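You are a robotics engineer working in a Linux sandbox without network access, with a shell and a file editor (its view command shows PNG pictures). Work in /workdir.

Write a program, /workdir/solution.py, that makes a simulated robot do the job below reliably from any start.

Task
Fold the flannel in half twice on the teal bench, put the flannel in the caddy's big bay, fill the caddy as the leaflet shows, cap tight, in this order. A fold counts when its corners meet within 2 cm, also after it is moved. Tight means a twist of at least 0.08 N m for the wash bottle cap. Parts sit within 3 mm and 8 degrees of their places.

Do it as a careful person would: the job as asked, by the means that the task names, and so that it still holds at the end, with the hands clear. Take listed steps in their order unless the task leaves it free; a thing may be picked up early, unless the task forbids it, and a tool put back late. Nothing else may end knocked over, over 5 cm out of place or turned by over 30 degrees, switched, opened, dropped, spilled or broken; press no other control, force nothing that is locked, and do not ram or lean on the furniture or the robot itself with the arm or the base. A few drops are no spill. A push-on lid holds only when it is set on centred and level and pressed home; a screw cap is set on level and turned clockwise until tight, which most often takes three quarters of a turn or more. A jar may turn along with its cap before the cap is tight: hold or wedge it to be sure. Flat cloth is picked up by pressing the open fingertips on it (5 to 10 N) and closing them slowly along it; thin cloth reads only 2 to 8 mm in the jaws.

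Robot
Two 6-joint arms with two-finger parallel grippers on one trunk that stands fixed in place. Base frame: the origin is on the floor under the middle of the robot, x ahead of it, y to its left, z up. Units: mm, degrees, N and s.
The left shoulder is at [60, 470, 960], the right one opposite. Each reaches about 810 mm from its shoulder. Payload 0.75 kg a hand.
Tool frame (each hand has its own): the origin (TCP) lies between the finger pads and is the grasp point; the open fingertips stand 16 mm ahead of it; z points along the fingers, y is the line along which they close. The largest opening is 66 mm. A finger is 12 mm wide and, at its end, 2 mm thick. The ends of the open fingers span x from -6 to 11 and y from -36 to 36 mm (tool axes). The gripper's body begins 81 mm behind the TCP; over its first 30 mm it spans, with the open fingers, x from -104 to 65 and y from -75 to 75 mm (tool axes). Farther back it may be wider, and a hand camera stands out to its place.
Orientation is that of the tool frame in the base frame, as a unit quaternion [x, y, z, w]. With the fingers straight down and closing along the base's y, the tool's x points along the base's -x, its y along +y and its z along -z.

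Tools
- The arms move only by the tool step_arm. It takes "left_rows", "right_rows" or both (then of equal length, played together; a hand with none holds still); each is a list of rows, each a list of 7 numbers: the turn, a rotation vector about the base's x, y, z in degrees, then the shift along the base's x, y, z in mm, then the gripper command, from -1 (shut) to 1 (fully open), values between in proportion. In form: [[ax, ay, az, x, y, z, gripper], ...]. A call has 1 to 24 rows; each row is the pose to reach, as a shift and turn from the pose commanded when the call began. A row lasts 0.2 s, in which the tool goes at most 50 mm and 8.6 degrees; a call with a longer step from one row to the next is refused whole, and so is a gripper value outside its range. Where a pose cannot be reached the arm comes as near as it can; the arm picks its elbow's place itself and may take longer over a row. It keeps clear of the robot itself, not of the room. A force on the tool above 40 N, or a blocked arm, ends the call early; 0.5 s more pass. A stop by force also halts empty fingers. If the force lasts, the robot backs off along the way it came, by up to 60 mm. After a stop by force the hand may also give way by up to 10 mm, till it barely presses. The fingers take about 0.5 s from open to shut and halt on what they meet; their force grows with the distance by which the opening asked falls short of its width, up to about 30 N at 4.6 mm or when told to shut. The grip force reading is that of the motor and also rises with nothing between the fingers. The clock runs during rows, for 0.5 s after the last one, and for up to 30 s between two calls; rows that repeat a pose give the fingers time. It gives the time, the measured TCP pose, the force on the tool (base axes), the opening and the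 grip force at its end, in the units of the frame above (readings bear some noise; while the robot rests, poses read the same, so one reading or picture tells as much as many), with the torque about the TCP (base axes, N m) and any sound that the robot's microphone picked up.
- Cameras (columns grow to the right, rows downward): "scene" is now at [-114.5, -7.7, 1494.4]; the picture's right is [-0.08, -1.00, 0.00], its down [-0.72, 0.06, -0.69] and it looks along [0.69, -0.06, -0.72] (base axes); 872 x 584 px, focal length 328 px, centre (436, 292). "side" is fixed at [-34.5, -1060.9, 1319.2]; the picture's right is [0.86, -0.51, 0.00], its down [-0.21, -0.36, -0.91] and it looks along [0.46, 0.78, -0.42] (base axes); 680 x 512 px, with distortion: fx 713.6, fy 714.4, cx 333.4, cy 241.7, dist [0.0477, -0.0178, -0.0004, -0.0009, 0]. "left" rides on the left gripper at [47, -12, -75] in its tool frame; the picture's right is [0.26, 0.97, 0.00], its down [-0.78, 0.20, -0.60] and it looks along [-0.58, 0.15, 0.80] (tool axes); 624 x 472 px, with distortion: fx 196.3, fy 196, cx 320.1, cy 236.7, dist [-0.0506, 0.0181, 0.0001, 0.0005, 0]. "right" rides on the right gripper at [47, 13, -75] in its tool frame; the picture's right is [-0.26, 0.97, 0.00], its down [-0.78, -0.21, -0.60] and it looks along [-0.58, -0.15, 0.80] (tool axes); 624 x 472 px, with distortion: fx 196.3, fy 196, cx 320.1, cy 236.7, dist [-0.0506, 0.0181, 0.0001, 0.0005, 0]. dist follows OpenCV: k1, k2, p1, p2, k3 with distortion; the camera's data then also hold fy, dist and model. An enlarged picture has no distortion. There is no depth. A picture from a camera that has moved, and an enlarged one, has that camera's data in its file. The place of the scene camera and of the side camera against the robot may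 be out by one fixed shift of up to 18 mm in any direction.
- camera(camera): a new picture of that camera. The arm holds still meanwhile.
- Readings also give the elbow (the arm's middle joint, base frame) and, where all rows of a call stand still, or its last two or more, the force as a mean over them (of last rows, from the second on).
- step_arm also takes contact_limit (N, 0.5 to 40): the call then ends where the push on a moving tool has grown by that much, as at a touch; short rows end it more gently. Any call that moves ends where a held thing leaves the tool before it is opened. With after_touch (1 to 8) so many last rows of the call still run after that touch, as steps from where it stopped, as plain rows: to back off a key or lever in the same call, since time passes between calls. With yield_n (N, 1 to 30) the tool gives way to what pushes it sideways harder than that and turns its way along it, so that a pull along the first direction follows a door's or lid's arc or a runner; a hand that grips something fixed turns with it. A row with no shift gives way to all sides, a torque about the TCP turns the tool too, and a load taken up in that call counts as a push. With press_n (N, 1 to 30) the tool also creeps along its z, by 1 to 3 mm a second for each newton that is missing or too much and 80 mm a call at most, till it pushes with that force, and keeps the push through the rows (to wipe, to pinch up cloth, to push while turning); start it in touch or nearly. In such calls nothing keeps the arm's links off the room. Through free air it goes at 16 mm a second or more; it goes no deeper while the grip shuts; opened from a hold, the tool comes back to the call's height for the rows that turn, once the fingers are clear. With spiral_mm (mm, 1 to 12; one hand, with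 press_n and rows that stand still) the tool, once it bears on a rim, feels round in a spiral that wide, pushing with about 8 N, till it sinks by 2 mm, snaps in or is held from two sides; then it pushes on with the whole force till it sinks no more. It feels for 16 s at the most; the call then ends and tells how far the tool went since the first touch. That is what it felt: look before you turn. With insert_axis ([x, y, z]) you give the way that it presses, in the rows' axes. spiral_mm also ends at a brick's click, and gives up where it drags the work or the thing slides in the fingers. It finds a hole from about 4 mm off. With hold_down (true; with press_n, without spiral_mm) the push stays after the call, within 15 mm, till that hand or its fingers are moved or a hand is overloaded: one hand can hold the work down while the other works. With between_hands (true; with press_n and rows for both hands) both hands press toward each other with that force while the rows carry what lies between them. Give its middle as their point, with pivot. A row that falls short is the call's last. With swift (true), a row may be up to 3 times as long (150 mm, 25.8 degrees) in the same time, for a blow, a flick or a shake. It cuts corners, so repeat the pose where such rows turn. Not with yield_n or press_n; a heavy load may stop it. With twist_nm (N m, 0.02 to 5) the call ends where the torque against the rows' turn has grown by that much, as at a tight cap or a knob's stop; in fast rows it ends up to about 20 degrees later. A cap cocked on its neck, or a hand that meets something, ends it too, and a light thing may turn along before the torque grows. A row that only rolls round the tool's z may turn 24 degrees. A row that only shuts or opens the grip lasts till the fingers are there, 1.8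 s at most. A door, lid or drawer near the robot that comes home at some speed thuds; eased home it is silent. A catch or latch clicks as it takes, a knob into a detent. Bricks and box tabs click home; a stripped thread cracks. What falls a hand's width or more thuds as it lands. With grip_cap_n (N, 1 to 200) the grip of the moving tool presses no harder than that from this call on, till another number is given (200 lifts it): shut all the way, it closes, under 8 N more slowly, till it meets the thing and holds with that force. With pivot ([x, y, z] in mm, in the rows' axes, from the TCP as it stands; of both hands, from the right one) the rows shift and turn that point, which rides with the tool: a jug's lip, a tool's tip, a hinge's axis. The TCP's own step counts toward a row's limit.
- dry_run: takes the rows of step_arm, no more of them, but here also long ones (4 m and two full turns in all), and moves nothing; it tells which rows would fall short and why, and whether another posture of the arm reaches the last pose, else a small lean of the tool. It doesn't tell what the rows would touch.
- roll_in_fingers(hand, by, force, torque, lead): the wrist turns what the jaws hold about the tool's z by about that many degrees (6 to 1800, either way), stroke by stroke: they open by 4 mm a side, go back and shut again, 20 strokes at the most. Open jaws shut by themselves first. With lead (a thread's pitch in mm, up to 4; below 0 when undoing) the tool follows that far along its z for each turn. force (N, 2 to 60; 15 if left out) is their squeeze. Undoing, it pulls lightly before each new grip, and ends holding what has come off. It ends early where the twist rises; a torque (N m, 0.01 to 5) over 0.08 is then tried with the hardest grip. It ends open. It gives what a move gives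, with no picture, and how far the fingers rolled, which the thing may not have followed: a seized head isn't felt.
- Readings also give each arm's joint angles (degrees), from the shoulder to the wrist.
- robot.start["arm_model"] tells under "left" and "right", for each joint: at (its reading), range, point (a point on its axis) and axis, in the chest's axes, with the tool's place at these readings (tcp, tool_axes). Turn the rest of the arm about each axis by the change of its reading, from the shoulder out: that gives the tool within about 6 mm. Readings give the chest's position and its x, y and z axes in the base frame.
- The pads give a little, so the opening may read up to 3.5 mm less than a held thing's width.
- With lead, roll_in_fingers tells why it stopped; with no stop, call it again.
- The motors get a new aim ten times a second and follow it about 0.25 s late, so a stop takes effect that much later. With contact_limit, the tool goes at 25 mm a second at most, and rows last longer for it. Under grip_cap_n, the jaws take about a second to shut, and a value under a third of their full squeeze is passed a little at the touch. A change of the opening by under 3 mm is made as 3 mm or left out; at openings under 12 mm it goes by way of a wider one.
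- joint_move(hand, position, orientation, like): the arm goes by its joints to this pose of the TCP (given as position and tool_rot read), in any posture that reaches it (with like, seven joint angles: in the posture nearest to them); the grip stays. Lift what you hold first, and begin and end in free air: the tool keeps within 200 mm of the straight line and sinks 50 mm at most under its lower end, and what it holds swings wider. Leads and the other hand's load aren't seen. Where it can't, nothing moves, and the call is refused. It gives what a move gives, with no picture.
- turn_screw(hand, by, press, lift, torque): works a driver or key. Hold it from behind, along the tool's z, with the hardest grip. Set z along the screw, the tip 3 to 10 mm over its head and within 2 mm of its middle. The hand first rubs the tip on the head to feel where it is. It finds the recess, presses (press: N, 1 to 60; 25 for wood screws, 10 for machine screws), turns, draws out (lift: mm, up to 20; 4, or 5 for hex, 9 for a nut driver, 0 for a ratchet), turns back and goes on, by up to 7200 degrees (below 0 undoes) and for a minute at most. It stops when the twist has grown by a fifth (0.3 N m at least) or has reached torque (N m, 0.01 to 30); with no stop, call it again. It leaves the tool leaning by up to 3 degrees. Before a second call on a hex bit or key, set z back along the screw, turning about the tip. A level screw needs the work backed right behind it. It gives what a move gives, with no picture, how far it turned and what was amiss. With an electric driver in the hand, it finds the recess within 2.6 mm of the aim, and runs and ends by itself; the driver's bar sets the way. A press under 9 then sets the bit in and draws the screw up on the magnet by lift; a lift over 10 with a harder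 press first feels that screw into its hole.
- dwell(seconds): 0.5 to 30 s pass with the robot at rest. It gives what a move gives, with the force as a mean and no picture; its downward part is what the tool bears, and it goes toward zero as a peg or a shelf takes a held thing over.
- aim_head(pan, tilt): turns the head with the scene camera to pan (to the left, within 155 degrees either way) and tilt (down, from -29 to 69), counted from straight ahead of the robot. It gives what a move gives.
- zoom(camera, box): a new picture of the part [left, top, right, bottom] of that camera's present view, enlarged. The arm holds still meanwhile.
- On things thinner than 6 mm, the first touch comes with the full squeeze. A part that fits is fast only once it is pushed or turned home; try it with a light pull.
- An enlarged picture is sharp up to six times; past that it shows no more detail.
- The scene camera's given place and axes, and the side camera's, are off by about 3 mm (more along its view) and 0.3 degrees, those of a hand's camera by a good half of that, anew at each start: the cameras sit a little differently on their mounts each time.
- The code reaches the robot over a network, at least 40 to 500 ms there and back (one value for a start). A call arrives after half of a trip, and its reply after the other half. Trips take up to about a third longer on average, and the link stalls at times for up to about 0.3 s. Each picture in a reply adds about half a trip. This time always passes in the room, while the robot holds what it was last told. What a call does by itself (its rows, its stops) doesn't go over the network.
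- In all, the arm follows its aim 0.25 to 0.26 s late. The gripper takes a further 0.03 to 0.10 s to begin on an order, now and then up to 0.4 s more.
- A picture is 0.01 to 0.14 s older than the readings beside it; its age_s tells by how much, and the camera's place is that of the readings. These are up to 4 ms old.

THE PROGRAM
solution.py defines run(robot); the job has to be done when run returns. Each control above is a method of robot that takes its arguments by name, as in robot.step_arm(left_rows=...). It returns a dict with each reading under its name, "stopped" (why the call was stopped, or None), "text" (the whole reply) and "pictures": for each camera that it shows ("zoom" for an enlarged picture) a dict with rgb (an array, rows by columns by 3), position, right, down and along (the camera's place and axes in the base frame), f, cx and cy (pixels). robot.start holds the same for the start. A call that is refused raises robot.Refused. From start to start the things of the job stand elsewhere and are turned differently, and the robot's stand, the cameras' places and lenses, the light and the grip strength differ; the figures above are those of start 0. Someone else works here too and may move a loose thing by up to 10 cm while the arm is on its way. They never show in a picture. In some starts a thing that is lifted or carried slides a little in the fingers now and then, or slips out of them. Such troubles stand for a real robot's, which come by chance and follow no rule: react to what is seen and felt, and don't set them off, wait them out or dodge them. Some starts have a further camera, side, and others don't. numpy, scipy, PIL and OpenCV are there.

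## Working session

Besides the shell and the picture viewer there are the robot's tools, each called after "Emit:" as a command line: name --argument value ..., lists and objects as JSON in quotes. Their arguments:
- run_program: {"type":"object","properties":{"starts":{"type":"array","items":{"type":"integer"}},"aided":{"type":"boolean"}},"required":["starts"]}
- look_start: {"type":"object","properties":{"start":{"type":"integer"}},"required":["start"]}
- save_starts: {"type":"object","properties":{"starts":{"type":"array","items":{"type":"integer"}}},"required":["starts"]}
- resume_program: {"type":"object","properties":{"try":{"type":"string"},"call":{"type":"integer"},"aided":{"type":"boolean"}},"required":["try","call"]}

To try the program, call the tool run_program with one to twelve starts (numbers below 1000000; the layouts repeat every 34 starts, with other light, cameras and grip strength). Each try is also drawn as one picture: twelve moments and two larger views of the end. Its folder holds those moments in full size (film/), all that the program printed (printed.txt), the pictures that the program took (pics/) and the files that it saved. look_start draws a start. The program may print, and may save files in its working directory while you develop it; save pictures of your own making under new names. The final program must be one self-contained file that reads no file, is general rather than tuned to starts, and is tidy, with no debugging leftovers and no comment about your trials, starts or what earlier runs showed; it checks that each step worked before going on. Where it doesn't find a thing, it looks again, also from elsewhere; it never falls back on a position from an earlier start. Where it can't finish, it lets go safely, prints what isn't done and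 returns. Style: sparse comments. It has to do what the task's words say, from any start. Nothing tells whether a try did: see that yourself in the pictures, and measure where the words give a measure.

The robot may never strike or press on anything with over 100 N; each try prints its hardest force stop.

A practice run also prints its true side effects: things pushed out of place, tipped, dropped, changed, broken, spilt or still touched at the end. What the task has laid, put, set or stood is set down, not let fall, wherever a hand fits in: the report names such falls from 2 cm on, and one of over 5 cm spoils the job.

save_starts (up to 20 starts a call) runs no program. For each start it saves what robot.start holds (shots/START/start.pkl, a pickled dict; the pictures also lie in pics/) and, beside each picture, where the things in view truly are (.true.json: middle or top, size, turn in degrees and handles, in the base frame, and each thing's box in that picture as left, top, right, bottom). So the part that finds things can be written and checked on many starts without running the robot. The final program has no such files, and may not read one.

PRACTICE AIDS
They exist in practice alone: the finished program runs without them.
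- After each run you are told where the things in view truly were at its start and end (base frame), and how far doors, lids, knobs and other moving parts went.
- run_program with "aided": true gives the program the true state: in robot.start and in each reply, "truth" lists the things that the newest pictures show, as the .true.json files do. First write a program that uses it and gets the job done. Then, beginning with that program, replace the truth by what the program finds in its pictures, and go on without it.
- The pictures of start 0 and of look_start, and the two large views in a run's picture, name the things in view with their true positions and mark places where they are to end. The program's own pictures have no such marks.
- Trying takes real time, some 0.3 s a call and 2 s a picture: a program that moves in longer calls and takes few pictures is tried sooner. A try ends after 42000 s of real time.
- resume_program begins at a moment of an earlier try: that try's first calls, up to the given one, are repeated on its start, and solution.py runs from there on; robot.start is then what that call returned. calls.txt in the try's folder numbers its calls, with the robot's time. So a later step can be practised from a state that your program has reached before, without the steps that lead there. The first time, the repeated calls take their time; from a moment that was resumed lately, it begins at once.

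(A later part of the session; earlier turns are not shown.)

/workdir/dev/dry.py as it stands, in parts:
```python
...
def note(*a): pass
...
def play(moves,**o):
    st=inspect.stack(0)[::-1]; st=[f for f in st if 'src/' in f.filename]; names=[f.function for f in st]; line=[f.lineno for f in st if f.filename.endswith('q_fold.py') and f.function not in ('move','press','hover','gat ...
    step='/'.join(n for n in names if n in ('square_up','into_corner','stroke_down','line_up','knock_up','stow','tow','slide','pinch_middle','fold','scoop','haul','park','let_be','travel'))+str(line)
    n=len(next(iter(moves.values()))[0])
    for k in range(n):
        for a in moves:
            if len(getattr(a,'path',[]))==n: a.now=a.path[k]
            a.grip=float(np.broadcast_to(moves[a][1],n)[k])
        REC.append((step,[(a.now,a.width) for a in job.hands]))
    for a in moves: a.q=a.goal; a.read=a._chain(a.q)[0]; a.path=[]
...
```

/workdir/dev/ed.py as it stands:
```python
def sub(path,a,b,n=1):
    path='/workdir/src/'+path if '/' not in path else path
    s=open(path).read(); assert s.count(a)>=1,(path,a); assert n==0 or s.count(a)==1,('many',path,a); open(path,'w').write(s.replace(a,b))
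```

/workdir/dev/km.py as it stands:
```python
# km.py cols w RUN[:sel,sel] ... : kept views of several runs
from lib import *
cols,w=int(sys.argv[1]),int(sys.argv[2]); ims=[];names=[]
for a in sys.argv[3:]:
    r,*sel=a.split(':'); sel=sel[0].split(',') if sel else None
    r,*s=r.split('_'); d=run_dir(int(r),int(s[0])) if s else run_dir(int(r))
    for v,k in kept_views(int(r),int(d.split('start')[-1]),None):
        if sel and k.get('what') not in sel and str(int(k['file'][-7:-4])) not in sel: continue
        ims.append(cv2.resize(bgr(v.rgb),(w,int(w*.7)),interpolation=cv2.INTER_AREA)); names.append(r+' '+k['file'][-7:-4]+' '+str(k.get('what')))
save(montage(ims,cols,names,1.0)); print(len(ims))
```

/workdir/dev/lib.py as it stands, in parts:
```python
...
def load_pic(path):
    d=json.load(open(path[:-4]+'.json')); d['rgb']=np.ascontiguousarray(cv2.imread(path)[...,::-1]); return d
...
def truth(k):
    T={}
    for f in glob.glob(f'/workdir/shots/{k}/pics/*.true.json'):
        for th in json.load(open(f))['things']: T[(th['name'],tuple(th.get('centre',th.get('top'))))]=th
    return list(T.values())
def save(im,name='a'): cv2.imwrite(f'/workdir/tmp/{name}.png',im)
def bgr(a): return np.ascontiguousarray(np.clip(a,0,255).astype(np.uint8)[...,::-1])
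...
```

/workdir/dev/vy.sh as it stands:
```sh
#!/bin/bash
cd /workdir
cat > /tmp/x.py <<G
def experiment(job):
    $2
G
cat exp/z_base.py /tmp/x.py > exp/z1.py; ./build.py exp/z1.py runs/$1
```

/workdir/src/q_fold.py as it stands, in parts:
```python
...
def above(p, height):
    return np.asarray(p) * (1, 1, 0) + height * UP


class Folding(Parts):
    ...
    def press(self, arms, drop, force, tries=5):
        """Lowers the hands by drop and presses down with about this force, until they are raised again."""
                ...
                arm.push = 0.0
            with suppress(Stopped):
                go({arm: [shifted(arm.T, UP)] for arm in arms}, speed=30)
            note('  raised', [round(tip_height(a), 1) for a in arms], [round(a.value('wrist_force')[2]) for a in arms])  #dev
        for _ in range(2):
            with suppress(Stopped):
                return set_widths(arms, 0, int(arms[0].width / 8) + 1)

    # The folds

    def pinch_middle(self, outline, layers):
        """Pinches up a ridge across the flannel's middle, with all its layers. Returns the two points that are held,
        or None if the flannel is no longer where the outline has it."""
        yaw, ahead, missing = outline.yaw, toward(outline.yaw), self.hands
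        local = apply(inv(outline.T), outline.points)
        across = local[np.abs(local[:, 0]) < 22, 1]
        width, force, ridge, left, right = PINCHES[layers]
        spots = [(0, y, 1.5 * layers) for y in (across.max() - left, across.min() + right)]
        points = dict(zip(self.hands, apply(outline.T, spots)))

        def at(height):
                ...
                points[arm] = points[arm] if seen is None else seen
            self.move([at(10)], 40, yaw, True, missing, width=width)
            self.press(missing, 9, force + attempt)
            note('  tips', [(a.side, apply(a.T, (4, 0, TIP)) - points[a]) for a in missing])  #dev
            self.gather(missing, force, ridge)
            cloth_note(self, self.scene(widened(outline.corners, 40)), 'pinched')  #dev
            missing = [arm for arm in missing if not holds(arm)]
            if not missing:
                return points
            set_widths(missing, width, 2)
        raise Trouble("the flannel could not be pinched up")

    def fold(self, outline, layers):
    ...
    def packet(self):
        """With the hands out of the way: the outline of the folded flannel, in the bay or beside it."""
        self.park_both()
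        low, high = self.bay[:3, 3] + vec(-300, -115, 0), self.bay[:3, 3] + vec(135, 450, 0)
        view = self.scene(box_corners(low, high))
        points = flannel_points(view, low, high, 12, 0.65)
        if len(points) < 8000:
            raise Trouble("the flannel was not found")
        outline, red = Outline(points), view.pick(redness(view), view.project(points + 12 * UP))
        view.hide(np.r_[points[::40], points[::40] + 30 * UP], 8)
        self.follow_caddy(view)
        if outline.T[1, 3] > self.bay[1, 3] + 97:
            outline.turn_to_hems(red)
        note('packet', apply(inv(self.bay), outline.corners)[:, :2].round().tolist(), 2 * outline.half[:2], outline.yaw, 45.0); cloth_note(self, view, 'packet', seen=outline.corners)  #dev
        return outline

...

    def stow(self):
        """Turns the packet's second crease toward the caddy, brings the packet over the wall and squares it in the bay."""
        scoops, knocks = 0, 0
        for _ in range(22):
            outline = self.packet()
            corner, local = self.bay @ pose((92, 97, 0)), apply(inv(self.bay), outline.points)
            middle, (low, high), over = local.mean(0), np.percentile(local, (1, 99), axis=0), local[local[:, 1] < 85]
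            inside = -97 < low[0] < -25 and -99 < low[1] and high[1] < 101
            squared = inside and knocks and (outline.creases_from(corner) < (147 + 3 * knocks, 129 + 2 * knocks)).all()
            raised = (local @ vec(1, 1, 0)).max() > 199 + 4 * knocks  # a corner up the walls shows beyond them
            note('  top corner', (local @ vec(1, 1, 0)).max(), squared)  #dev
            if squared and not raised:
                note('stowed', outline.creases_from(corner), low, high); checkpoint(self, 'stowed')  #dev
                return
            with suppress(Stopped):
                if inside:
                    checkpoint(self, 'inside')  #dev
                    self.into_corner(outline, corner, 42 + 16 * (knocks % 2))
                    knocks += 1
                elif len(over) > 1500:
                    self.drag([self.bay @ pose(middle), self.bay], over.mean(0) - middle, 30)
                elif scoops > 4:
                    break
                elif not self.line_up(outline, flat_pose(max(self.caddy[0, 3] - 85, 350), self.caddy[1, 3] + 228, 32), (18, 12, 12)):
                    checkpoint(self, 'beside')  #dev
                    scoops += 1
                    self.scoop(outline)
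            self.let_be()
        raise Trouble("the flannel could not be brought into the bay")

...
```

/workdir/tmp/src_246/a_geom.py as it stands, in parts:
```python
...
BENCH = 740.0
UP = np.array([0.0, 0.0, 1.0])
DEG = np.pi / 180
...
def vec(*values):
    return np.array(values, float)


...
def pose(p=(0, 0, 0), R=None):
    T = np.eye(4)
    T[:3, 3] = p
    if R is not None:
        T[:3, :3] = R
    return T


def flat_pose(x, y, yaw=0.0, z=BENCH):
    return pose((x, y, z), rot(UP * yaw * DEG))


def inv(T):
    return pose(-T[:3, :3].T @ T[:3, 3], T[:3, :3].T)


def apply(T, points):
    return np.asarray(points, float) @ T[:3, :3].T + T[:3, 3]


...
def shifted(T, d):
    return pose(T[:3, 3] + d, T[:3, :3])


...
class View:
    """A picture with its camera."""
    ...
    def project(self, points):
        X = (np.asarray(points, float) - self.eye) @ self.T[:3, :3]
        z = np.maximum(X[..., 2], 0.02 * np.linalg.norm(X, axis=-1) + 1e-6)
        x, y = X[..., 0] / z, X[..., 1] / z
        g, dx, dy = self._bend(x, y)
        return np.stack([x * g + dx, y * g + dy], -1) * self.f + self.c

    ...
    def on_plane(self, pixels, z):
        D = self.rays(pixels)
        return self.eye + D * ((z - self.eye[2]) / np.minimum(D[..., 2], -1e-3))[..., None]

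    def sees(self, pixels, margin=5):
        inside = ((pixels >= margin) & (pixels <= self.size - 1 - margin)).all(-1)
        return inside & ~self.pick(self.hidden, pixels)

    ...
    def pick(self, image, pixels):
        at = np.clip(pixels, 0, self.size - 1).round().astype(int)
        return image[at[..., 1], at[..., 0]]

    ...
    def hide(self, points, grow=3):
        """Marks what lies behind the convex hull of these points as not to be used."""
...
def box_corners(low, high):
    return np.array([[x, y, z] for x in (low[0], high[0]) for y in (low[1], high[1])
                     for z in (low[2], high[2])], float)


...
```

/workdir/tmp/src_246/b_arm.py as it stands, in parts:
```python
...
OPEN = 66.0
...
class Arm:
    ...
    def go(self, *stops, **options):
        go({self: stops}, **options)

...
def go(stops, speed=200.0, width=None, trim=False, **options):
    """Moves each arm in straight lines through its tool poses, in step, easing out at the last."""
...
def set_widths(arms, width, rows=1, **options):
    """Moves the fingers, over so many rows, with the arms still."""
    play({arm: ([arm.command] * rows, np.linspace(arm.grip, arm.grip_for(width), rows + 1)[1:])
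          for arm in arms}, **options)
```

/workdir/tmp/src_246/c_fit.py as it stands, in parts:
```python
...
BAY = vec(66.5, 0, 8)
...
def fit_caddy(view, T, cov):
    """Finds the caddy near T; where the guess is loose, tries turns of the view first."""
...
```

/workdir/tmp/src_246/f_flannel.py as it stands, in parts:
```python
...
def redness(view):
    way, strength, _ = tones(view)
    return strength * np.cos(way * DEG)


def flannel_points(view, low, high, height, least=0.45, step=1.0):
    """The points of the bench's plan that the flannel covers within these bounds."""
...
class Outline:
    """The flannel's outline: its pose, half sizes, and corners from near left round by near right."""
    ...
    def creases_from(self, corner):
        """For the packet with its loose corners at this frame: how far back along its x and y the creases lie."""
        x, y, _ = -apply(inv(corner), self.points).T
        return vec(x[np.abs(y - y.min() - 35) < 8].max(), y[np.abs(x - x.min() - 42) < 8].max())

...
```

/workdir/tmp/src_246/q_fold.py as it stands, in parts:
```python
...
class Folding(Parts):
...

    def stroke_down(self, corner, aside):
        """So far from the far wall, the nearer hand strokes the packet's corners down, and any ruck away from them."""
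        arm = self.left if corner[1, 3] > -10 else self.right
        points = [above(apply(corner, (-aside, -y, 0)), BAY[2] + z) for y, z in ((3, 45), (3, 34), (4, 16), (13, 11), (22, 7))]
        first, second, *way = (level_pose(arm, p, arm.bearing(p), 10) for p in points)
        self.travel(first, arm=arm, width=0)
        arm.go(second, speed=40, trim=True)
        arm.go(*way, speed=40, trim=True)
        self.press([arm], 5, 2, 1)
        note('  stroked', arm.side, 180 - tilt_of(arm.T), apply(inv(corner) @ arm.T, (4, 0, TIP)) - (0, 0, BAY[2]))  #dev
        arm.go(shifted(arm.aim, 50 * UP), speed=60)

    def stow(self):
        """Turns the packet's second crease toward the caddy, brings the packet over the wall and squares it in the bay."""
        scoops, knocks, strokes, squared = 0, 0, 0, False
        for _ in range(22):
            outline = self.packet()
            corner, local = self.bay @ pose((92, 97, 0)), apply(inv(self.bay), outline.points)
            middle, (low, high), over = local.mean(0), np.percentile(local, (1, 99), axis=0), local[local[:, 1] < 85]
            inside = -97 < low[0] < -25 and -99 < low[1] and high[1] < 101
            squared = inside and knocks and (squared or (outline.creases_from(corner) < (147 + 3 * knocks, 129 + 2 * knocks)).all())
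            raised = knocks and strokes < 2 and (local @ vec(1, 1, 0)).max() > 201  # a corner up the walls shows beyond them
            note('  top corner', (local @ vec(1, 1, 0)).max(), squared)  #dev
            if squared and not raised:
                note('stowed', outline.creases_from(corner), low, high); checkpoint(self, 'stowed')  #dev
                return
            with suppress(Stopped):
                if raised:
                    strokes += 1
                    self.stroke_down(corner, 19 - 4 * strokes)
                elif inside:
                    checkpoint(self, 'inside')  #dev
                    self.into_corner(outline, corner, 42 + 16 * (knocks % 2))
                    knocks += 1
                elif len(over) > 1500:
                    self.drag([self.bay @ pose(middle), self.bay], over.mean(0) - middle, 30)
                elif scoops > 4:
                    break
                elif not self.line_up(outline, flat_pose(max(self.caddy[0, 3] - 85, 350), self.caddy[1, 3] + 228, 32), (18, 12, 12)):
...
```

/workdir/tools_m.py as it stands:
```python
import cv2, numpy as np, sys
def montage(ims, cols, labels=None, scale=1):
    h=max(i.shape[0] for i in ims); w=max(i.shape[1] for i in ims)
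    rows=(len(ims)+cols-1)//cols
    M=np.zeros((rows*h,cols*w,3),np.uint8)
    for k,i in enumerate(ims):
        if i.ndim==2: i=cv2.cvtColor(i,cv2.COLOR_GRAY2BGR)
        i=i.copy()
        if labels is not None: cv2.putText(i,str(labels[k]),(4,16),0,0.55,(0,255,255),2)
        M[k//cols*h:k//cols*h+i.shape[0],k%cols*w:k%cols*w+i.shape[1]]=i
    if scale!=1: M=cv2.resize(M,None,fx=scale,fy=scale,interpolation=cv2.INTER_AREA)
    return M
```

View /workdir/tmp/a.png

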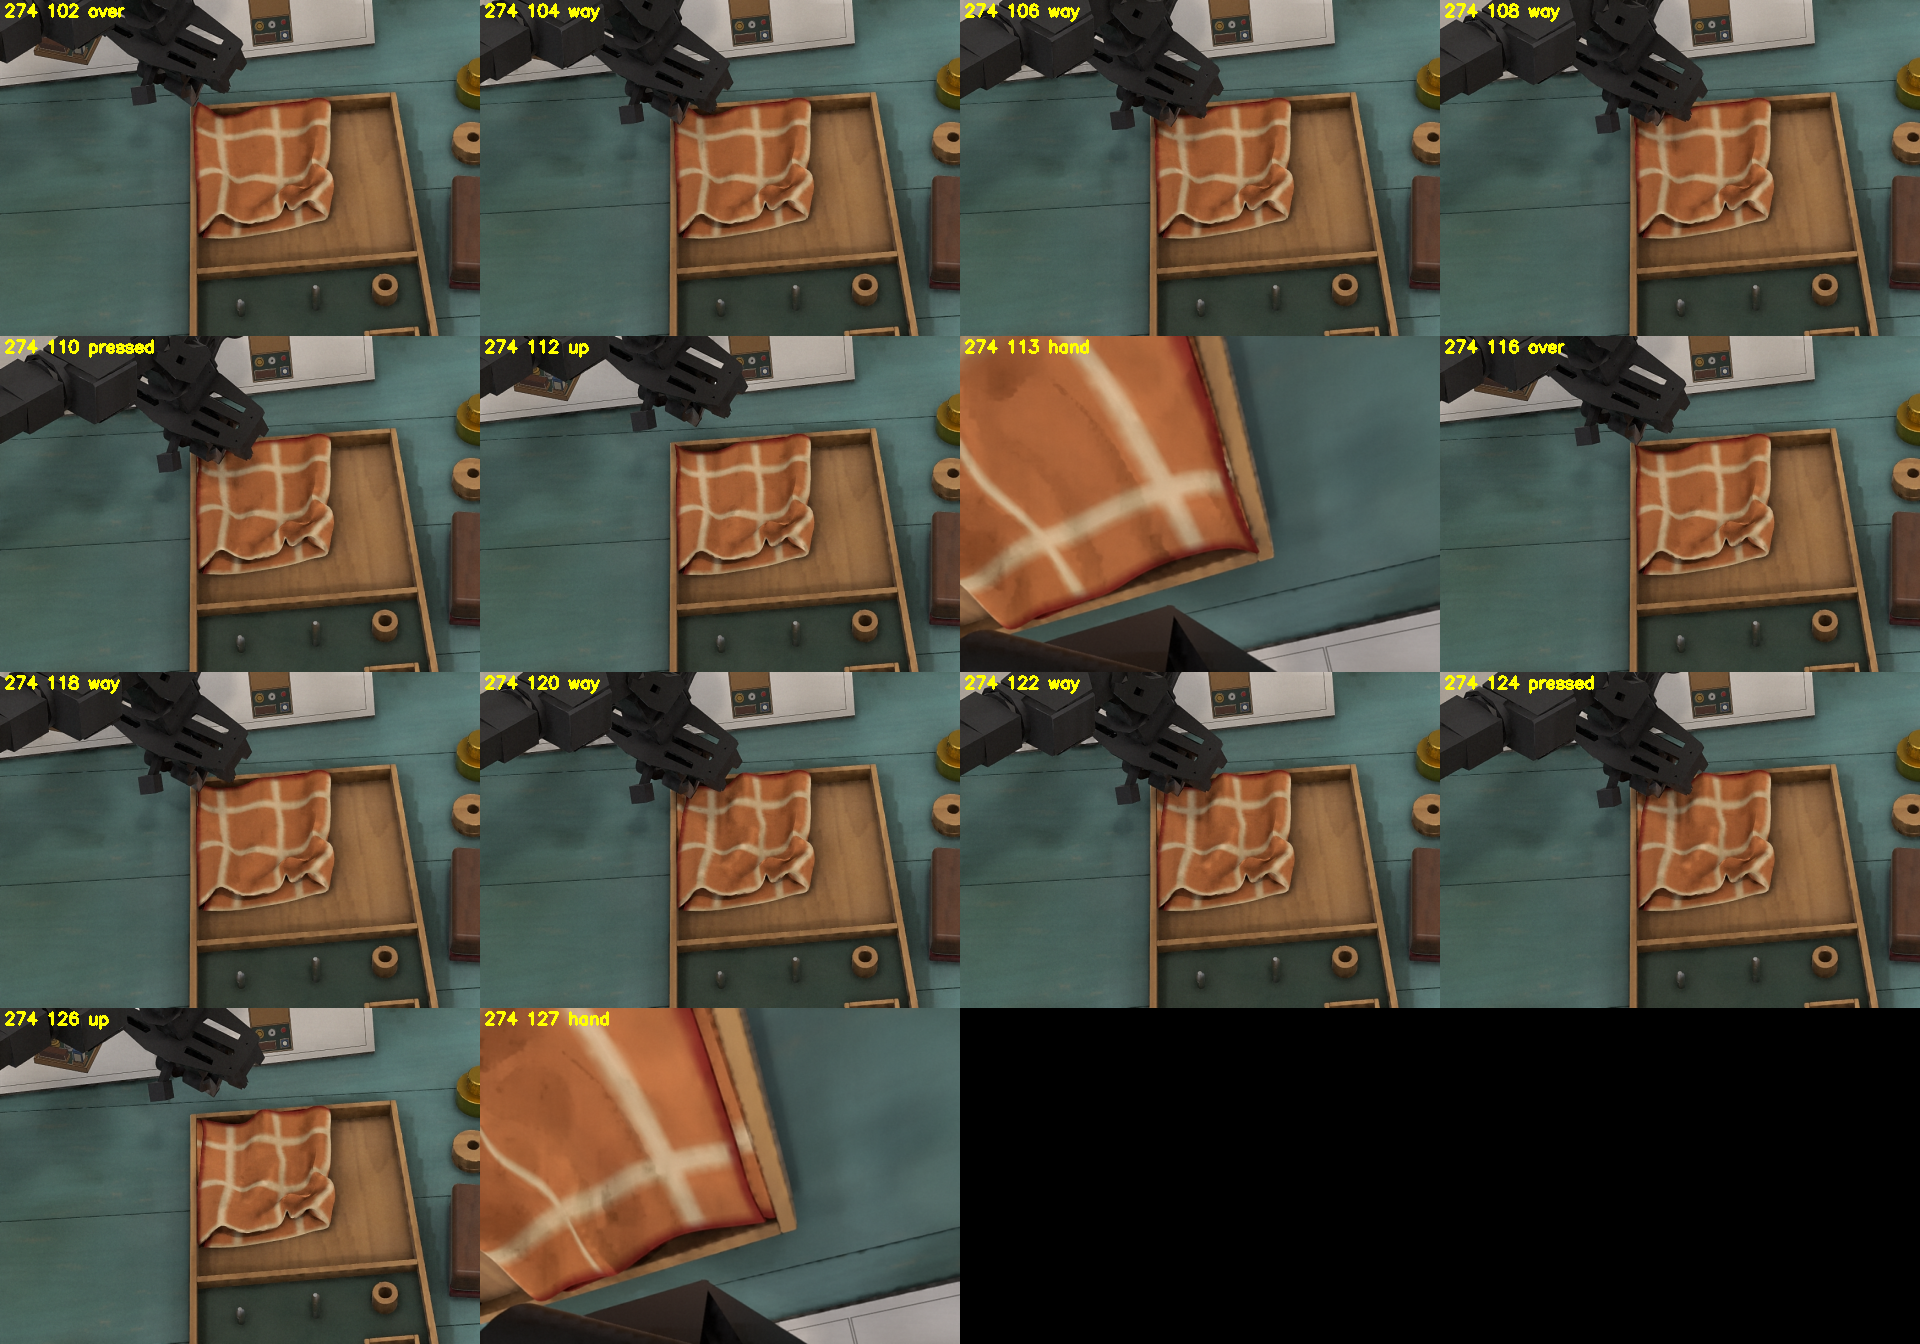

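```bash
cd /workdir/dev; cat > tc2.py <<'E'
# raised-corner measures on all in-bay views
from lib import *
import re
def measure(v,C):
    bay=C@pose(above(BAY,0)); c=apply(bay,(92,97,0))
    P=apply(inv(bay),flannel_points(v,c+vec(-70,-70,0),c+vec(45,25,0),27,0.65,0.5))-(92,97,0)
    if len(P)<3000: return None
    return [float((P@vec(1,k,0)).max()) for k in (1,2,4)]
def crop(v,C):
    bay=C@pose(above(BAY,0)); u=v.project(apply(bay,(82,87,15))); K=4; W=200
    return cv2.warpAffine(bgr(v.rgb),np.array([[K,0,W/2-u[0]*K],[0,K,W/2-u[1]*K]]),(W,W),flags=cv2.INTER_CUBIC)
rows=[]
for r in sys.argv[1:]:
  for d in sorted(glob.glob('/workdir/runs/%s*'%r)):
    s=int(d.split('start')[-1]); c={t['name']:t for t in truth(s%34)}['record care caddy']['centre']; C=flat_pose(c[0],c[1])
    for f in sorted(glob.glob(d+'/pics/*_zoom.png')):
        if json.load(open(f[:-4]+'.json'))['position'][2]<1400: continue
        v=View(load_pic(f))
        if not(v.sees(v.project(apply(C,(160,400,20))[None]),0).all() and v.sees(v.project(apply(C,(160,-100,20))[None]),0).all()): continue
        red=v.pick(redness(v),v.project(apply(C,np.array([(125,75,20),(135,70,20),(120,60,20),(140,55,20),(90,50,20)]))))
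        if (red>.6).sum()<3: continue
        w=copy.copy(v); w.hidden=v.hidden.copy(); w.hide(apply(C,box_corners((0,-40,10),(165,103,35))))
        fit=fit_caddy(w,C,np.diag(vec(12,12,11,.35*DEG,.35*DEG,2*DEG)**2)); v.T=C@inv(fit.T)@v.T
        m=measure(v,C)
        if m and m[0]>-12: rows.append((m,'%s_%d/%s'%(r,s,os.path.basename(f)[:3]),crop(v,C)))
rows.sort(key=lambda r:-r[0][1])
pickle.dump(rows,open('/workdir/tmp/tc2.pkl','wb'))
rows=rows[:45]
save(montage([r[2] for r in rows],9,['%s %.0f %.0f %.0f'%(r[1][4:8],*r[0]) for r in rows],.9))
print([r[1] for r in rows])
E
time python3 tc2.py 231 236 246 211 212 269 270 272 273 251
```

```text
['212_2054/627', '251_1084/241', '212_2045/247', '212_2042/234', '212_2057/239', '212_2048/239', '246_1081/239', '212_2043/238', '212_2065/239', '212_2060/242', '272_1042/370', '272_1042/392', '236_1076/273', '272_1042/419', '272_1042/358', '231_1063/258', '251_1084/259', '272_1042/339', '272_1042/343', '231_1063/248', '236_1071/248', '269_1087/287', '231_1065/264', '246_1087/274', '236_1066/269', '236_1070/219', '270_1071/267', '246_1088/261', '231_1056/250', '231_1064/244', '246_1079/245', '231_1054/251', '231_1057/248', '236_1072/225', '236_1073/240', '236_1074/264', '211_1042/347', '231_1059/255', '273_1087/308', '236_1069/262', '246_1078/256', '246_1087/263', '269_1087/275', '251_1084/271', '236_1077/239']
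real	1m0.168s
user	0m52.675s
sys	0m3.383s
```

View /workdir/tmp/a.png

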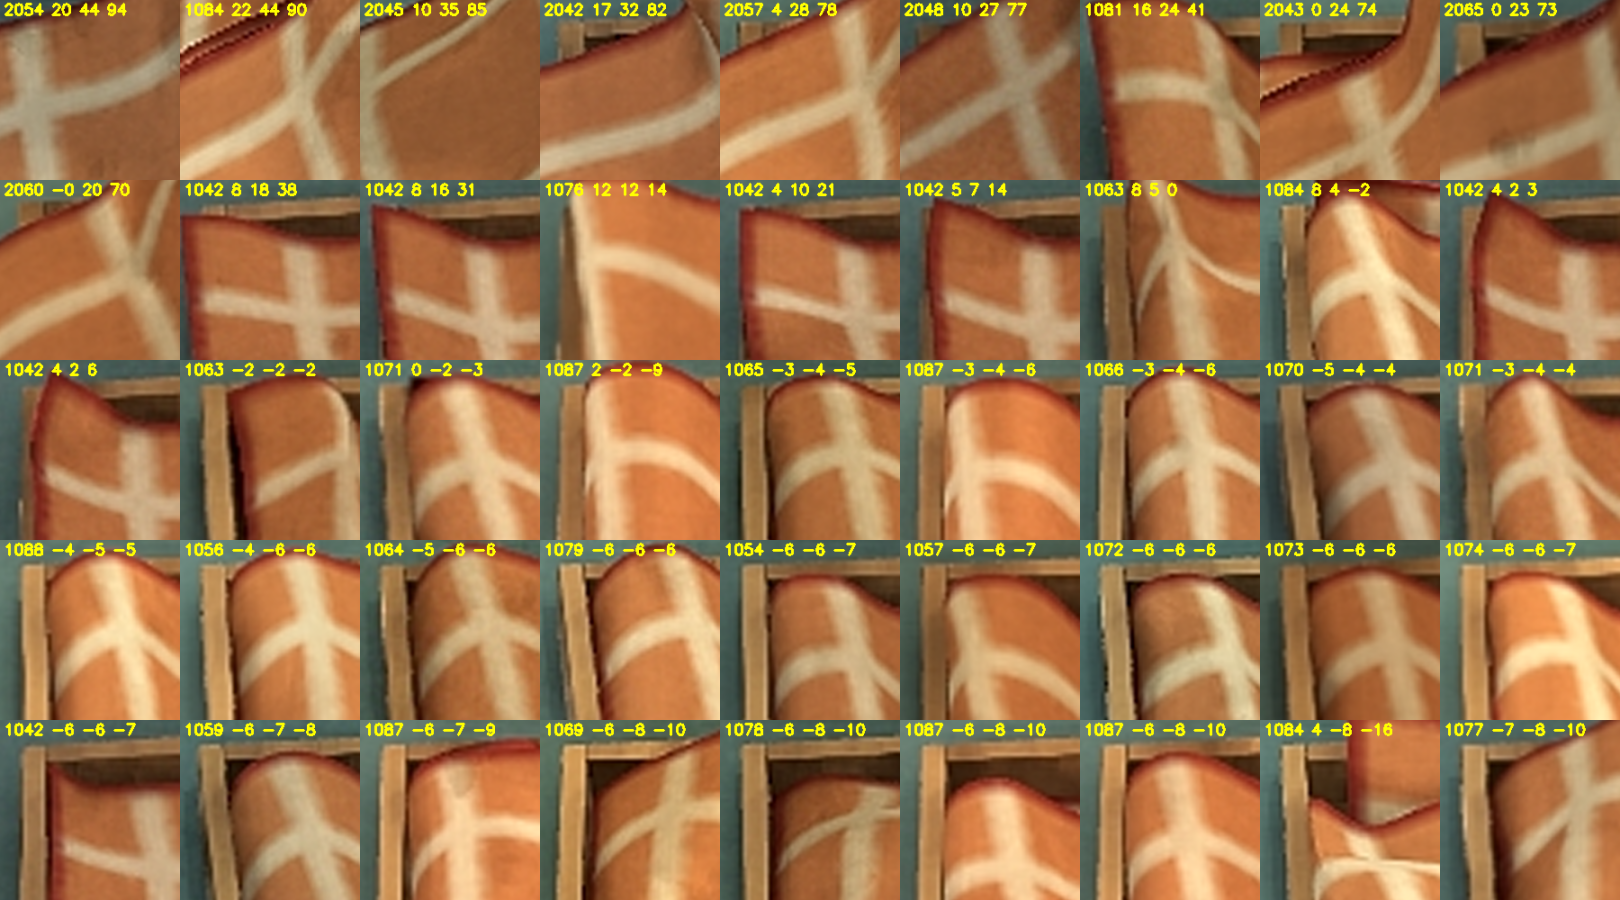

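```bash
cd /workdir; sed -n '/^class View/,$p' src/a_geom.py | grep -n "def " 
```

```text
4:    def __init__(self, picture):
15:    def eye(self):
18:    def _bend(self, x, y):
24:    def project(self, points):
31:    def rays(self, pixels):
39:    def on_plane(self, pixels, z):
43:    def sees(self, pixels, margin=5):
47:    def scale(self, point):
51:    def pick(self, image, pixels):
55:    def box_about(self, points, margin=3):
62:    def hide(self, points, grow=3):
77:    def __init__(self, low, high, step):
82:    def world(self, cells):
85:    def cells(self, points):
88:    def warp(self, view, z, image=None):
96:    def fill(self, polygon):
102:def widened(points, margin):
106:def box_corners(low, high):
111:def ring(radius, z, count=24):
```

```bash
cd /workdir/dev; cat > /tmp/e.py <<'E'
from ed import sub
old=open('/workdir/tmp/src_246/q_fold.py').read()
stroke=old[old.index('    def stroke_down'):old.index('    def stow')]
sub('q_fold.py','    def stow(self):',stroke+'    def stow(self):')
sub('q_fold.py','''        scoops, knocks = 0, 0
''','''        scoops, knocks, strokes, squared = 0, 0, 0, False
''')
sub('q_fold.py','''            squared = inside and knocks and (outline.creases_from(corner) < (147 + 3 * knocks, 129 + 2 * knocks)).all()
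            raised = (local @ vec(1, 1, 0)).max() > 199 + 4 * knocks  # a corner up the walls shows beyond them
            note('  top corner', (local @ vec(1, 1, 0)).max(), squared)  #dev
''','''            squared = inside and knocks and (squared or (outline.creases_from(corner) < (147 + 3 * knocks, 129 + 2 * knocks)).all())
            raised = knocks and strokes < 2 and (apply(inv(corner), outline.high) @ vec(1, 2, 0)).max() > -1
            note('  top corner', (apply(inv(corner), outline.high) @ vec(1, 2, 0)).max(), squared)  #dev
''')
sub('q_fold.py','''                if inside:''','''                if raised:
                    strokes += 1
                    self.stroke_down(corner, 17 - 3 * strokes)
                elif inside:''')
sub('q_fold.py','''        """With the hands out of the way: the outline of the folded flannel, in the bay or beside it."""''',
'''        """With the hands out of the way: the outline of the folded flannel, in the bay or beside it.
        Its high points are where it would lie if it had ridden up a wall."""''')
sub('q_fold.py','''        outline, red = Outline(points), view.pick(redness(view), view.project(points + 12 * UP))
''','''        outline, pixels = Outline(points), view.project(points + 12 * UP)
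        outline.high, red = view.on_plane(pixels, BENCH + BAY[2] + 19), view.pick(redness(view), pixels)
''')
E
python3 - < /tmp/e.py; cd ..; sed -n '/def on_plane/,/def sees/p' src/a_geom.py; grep -n "^BAY\|^RIM" src/*.py; diff tmp/src_246/q_fold.py src/q_fold.py | head -80
```

```text
    def on_plane(self, pixels, z):
        D = self.rays(pixels)
        return self.eye + D * ((z - self.eye[2]) / np.minimum(D[..., 2], -1e-3))[..., None]

    def sees(self, pixels, margin=5):
src/c_fit.py:100:BAY = vec(66.5, 0, 8)
257c257,258
<         """With the hands out of the way: the outline of the folded flannel, in the bay or beside it."""
---
>         """With the hands out of the way: the outline of the folded flannel, in the bay or beside it.
>         Its high points are where it would lie if it had ridden up a wall."""
264c265,266
<         outline, red = Outline(points), view.pick(redness(view), view.project(points + 12 * UP))
---
>         outline, pixels = Outline(points), view.project(points + 12 * UP)
>         outline.high, red = view.on_plane(pixels, BENCH + BAY[2] + 19), view.pick(redness(view), pixels)
375,376c377,378
<         """Squares the packet in the bay's corner, held this far from its second crease: by turns its open side and its ends.
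<         The ends come first if a lower layer shows that falls short of the others."""
---
>         """Draws the packet clear of the bay's corner, held this far from its second crease, and squares it there:
>         by turns its open side and its ends. The ends come first if a lower layer shows that falls short of the others."""
379,381c381,383
<         free, short = ends.max() + 14, ends[side > side[ends > 70].max() - 8].max()
<         stops = [(172, free, 0)]
<         if short < 124:
---
>         free, short = max(ends.max() + 14, 160), ends[side > side[ends > 70].max() - 8].max()
>         stops = [(196, free, 2)]
>         if short < min(124, ends.max() - 10):
408,409c410,411
<             raised = knocks and strokes < 2 and (local @ vec(1, 1, 0)).max() > 201  # a corner up the walls shows beyond them
<             note('  top corner', (local @ vec(1, 1, 0)).max(), squared)  #dev
---
>             raised = knocks and strokes < 2 and (apply(inv(corner), outline.high) @ vec(1, 2, 0)).max() > -1
>             note('  top corner', (apply(inv(corner), outline.high) @ vec(1, 2, 0)).max(), squared)  #dev
416c418
<                     self.stroke_down(corner, 19 - 4 * strokes)
---
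>                     self.stroke_down(corner, 17 - 3 * strokes)
```

```bash
cd /workdir/dev; cat sts.sh; ./sts.sh 264 265 266 267 | cut -c1-190; grep -E "TRUE flannel" ../runs/26[4-7]*/notes.txt | cut -c1-200
```

```text
#!/bin/bash
for r in "$@"; do echo "== $r $(basename /workdir/runs/${r}_*) $(grep -A1 '^def experiment' /workdir/runs/${r}_*/solution.py | tail -1 | cut -c1-150)"; grep -h " ST \|STOP \|Error" /workdir/runs/${r}_*/notes.txt | sed 's/^\[[0-9]* [0-9]*s\] //; s/ST //; s/stopped in row//; s/: the held.*//; s/  */ /g' | cut -c1-170; done
== 264 264_start1083     wake(job); repinch(job); lay(job)
first w [2.4, 6.2] h [5.4, 2.4] out 43 in 35 AD [2 8 2] BC [11 8 1] AB [259 0 1] max 270
to30 w [30.4, 6.2] h [6.2, 2.4] out 34 in 26 AD [1 8 2] BC [9 8 1] AB [268 1 1] max 277
pressed w [30.4, 6.2] h [1.4, 2.7] out 28 in 22 AD [1 8 1] BC [7 8 1] AB [274 6 0] max 281
second w [3.0, 6.2] h [5.0, 2.7] out 82 in 37 AD [-34 38 0] BC [11 6 1] AB [220 17 -1] max 265
hung w [3.0, 2.8] h [158.2, 162.7] out 259 in 254 AD [ 2 36 18] BC [ 0 -2 9] AB [42 13 0] max 50
laid w [27.8, 27.8] h [71.8, 77.8] out 276 in 254 AD [28 44 0] BC [9 1 1] AB [26 -5 -1] max 52
== 265 265_start1083     wake(job); widths(job, 14, 7, 0, arms=[job.right]); tips_to(job, 5, [job.left]); close_up(job, "up"); widths(job, 14, 7, 0, arms=[job.left]); clos
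to0 w [19.2, 6.2] h [2.5, 1.9] out 32 in 29 AD [2 7 2] BC [5 6 0] AB [270 2 2] max 275
up w [19.2, 6.2] h [6.3, 1.9] out 34 in 30 AD [2 7 2] BC [7 6 1] AB [268 1 1] max 275
to0 w [2.6, 6.2] h [7.0, 2.8] out 84 in 33 AD [-29 37 0] BC [22 11 0] AB [218 8 0] max 270
hung w [2.4, 2.8] h [160.5, 162.4] out 266 in 262 AD [-2 33 16] BC [ 1 4 13] AB [34 14 0] max 44
laid w [27.6, 27.8] h [75.0, 78.5] out 277 in 265 AD [29 41 0] BC [15 6 1] AB [25 -1 -1] max 50
== 266 266_start1083     wake(job); spread_out(job); again(job)
first w [2.4, 6.2] h [5.5, 1.9] out 42 in 35 AD [2 8 2] BC [10 8 1] AB [260 0 1] max 270
to26 w [26.4, 26.2] h [5.6, 1.8] out 23 in 15 AD [1 9 1] BC [9 8 1] AB [279 3 0] max 288
pressed w [26.4, 26.0] h [1.5, 0.2] out 23 in 15 AD [ 0 11 1] BC [8 8 1] AB [279 5 0] max 287
to66 w [66.0, 66.0] h [1.7, -0.1] out 9 in 1 AD [-1 11 1] BC [7 6 1] AB [293 6 0] max 301
up w [66.0, 66.0] h [38.8, 37.6] out 9 in 2 AD [ 0 12 1] BC [7 6 1] AB [293 7 0] max 300
laid w [27.6, 28.0] h [71.5, 76.8] out 265 in 276 AD [15 14 -2] BC [4 9 0] AB [27 26 0] max 47
== 267 267_start1084     wake(job); spread_out(job); again(job)
first w [4.0, 2.8] h [2.4, 2.6] out 61 in 31 AD [-32 29 0] BC [3 3 1] AB [235 55 -1] max 272
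to26 w [26.0, 25.8] h [2.2, 2.1] out 54 in 23 AD [-33 29 0] BC [2 2 1] AB [243 52 -1] max 279
pressed w [26.0, 25.8] h [1.1, -0.4] out 54 in 22 AD [-33 29 0] BC [3 3 1] AB [243 51 -1] max 280
to66 w [66.0, 65.8] h [1.5, -0.4] out 48 in 16 AD [-34 26 0] BC [1 2 1] AB [250 50 -1] max 286
up w [66.0, 66.0] h [34.0, 32.7] out 47 in 16 AD [-34 27 0] BC [1 2 1] AB [250 52 -1] max 286
STOP 4 (left hand)
laid w [28.5, 27.8] h [67.9, 67.8] out 278 in 248 AD [20 34 0] BC [-1 4 1] AB [ 8 -23 -1] max 58
../runs/266_start1083/notes.txt:[49 294s]    TRUE flannel [[570, 190, 2], [277, 183, 2], [270, 177, 1], [570, 178, 1]] top 17.00 AB 12 DC 9 max 300
../runs/267_start1084/notes.txt:[48 232s]    TRUE flannel [[490, 192, 1], [240, 140, 2], [239, 138, 1], [524, 165, 1]] top 17.00 AB 43 DC 2 max 286
```

```bash
cd /workdir/dev; cut -c1-200 ../runs/266_start1083/notes.txt | sed -n '10,45p'; python3 km.py 4 480 266:spread,flannel,line,gathered,pinched,lifted,laid
```

```text
[39 277s] ST up w [66.0, 66.0] h [38.8, 37.6] out 9 in 2 AD [ 0 12  1] BC [7 6 1] AB [293   7   0] max 300
[40 277s] CORN spread [[570, 190, 2], [570, 178, 1], [270, 177, 1], [277, 183, 2]] top 17.00 max 300
[40 277s]    w [66.0, 66.0] [[431.0, 170.0, 42.0], [430.0, 70.0, 42.0]]
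[49 294s] outline [[267.0, 174.0], [276.0, 34.0], [566.0, 44.0], [564.0, 188.0]] [300.53 149.14] 2.30
[49 294s]    TRUE flannel [[570, 190, 2], [277, 183, 2], [270, 177, 1], [570, 178, 1]] top 17.00 AB 12 DC 9 max 300
[53 306s]   line left 6.75
[54 306s]   line right -4.00
[56 310s]   press [('left', '1.2 push 18.0 f 10.0', array([-0.2,  2.4])), ('right', '0.1 push 18.0 f 9.9', array([-5. , -5.7]))]
[57 311s]   press [('left', '1.0 push 26.0 f 13.4', array([-2.8,  2. ])), ('right', '-0.1 push 26.1 f 12.4', array([-2.5, -5.4]))]
[58 312s]   press [('left', '0.9 push 30.6 f 17.8', array([0.2, 2.5])), ('right', '-0.1 push 31.7 f 16.4', array([-3.5, -4. ]))]
[58 312s]   tips [('left', array([1.31, 2.52, 0.69])), ('right', array([-1.18, -1.5 ,  0.66]))]
[60 314s]    TRUE gathered [[557, 188, 2], [295, 188, 1], [290, 184, 1], [556, 177, 1]] top 21.00 AB 11 DC 6 max 267
[61 316s]   raised [np.float64(2.7), np.float64(3.5)] [-3, -2]
[63 323s]    TRUE pinched [[555, 184, 2], [294, 182, 2], [289, 179, 1], [554, 173, 1]] top 30.00 AB 11 DC 6 max 266
[63 323s]   ridge left 2.60
[63 323s]   ridge right 6.00
[65 327s]    TRUE lifted [[447, 173, 31], [399, 164, 38], [411, 153, 25], [421, 174, 27]] top 190.00 AB 26 DC 21 max 49
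[66 330s] CHECKPOINT hung2
[69 340s] CHECKPOINT fold2
[70 340s] CORN laid [[381, 216, 1], [366, 202, 3], [350, 181, 1], [354, 190, 1]] top 27.00 max 47
[70 340s]    w [27.6, 28.0] [[500.0, 184.0, 74.0], [498.0, 91.0, 83.0]]
[70 340s] ST laid w [27.6, 28.0] h [71.5, 76.8] out 265 in 276 AD [15 14 -2] BC [4 9 0] AB [27 26  0] max 47
[70 340s] END wall 176.59 cpu 1.38
8
```

View /workdir/tmp/a.png

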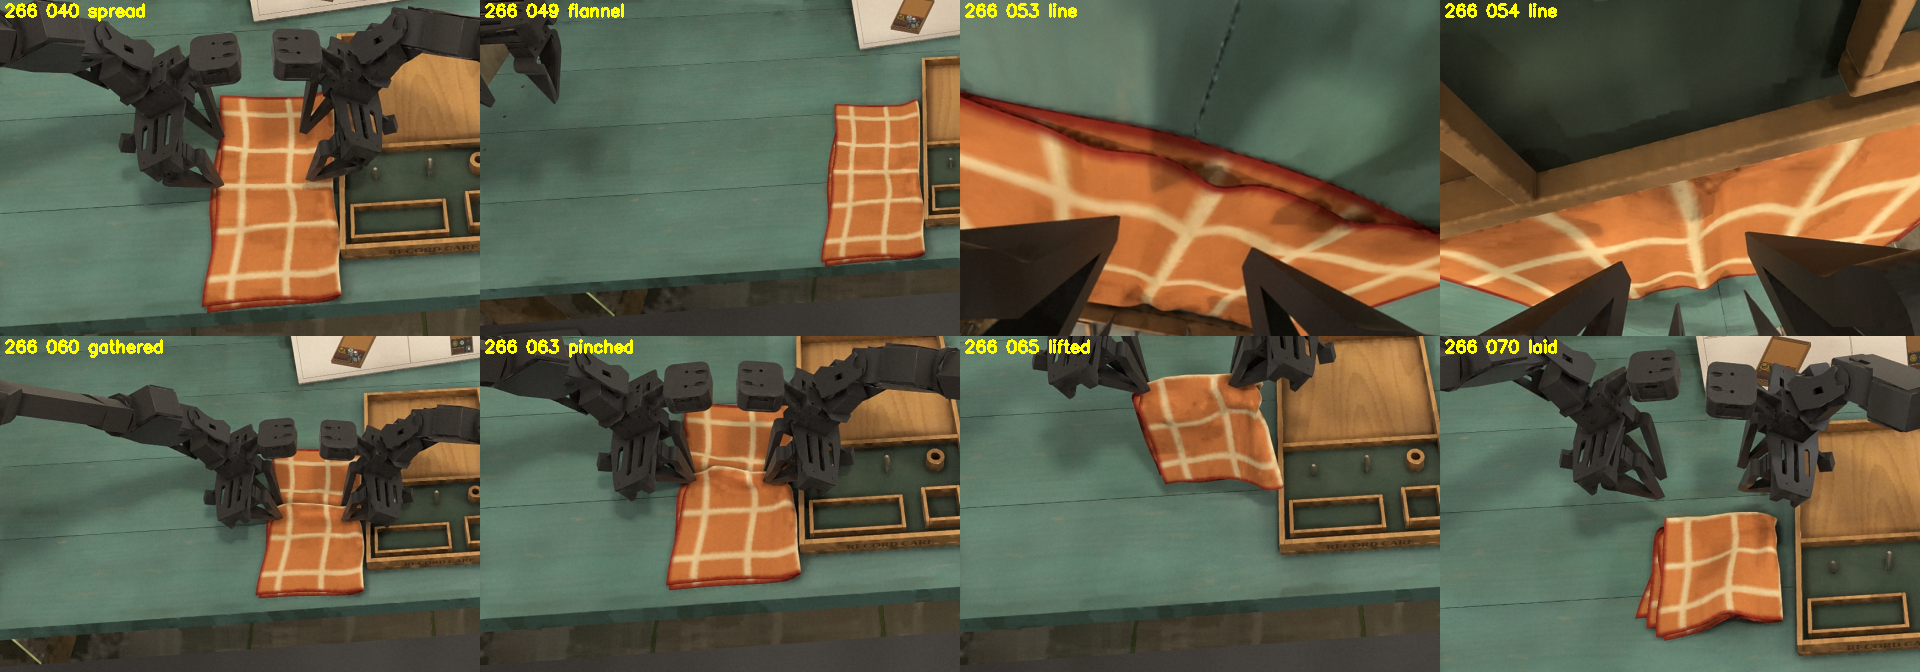

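```bash
cd /workdir/dev; cat > /tmp/e.py <<'E'
from ed import sub
sub('q_fold.py','''    # The folds
''','''    def smooth_out(self):
        """Lets go of a ridge, and spreads it flat under the opening fingertips."""
        with suppress(Stopped):
            set_widths(self.hands, 26, 3)
        self.press(self.hands, 0, 8)
        for _ in range(3):
            with suppress(Stopped):
                set_widths(self.hands, OPEN, 6)
                break
        go({arm: [shifted(arm.T, 35 * UP)] for arm in self.hands}, speed=50)

    # The folds
''')
sub('q_fold.py','''                return points
            set_widths(missing, width, 2)''','''                return points
            if layers > 1:
                return self.smooth_out()
            set_widths(missing, width, 2)''')
sub('q_fold.py','''        or None if the flannel is no longer where the outline has it."""''','''        or None if the flannel has to be looked at anew."""''')
E
python3 - < /tmp/e.py; cd ..; dev/vy.sh 247_start1083/ck_cal.pkl 'wake(job); job.smooth_out(); peeking(job); job.do(job.steps()[1:3]); peek(job,"end")'
```

```text
resume at call 31
2466 lines
```

Emit:
resume_program --try "246_start1083" --call 116 --aided true

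```text
start 1083: the program ran to its end; ended at 2296 s after 984 calls; force stops 0; side effects: none; picture: runs/275_start1083/film.png
truly, at the start (base frame, mm): flannel middle [504.0, 295.0, 741.0], its own corners [[400.0, 491.0, 741.0], [312.0, 202.0, 741.0], [600.0, 107.0, 741.0], [689.0, 396.0, 743.0]], 100% lying open; teal bench top [620.0, 80.0, 740.0], turned -90.0 degrees; caddy's big bay top [551.0, -70.0, 748.0], turned -90.0 degrees; velvet record brush middle [423.0, -326.0, 758.0], turned -174.0 degrees; record wash bottle middle [437.0, -256.0, 780.0], turned 109.0 degrees; record weight middle [337.0, -250.0, 758.0], turned -115.0 degrees; spindle adapter middle [545.0, -431.0, 749.0], turned 11.0 degrees; spindle adapter middle [527.0, -244.0, 749.0], turned -9.0 degrees; stylus brush middle [650.0, -312.0, 760.0], turned -111.0 degrees; wash bottle cap middle [413.0, -438.0, 749.0], turned -100.0 degrees; brush stand middle [595.0, -235.0, 749.0], turned 180.0 degrees; record care caddy middle [485.0, -70.0, 761.0], turned -90.0 degrees
truly, at the end (base frame, mm): flannel middle [564.0, -67.0, 755.0], its own corners [[621.0, -6.0, 750.0], [624.0, -1.0, 758.0], [623.0, -7.0, 756.0], [626.0, -7.0, 751.0]], 26% lying open; teal bench top [620.0, 80.0, 740.0], turned -90.0 degrees; caddy's big bay top [555.0, -68.0, 748.0], turned -90.0 degrees; velvet record brush middle [423.0, -326.0, 758.0], turned -174.0 degrees; record wash bottle middle [437.0, -256.0, 780.0], turned 109.0 degrees; record weight middle [337.0, -250.0, 758.0], turned -115.0 degrees; spindle adapter middle [545.0, -431.0, 749.0], turned 11.0 degrees; spindle adapter middle [527.0, -244.0, 749.0], turned -9.0 degrees; stylus brush middle [650.0, -312.0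, 760.0], turned -111.0 degrees; wash bottle cap middle [413.0, -438.0, 749.0], turned -100.0 degrees
Not done: put it in the big bay (the flannel could not be brought into the bay)
```

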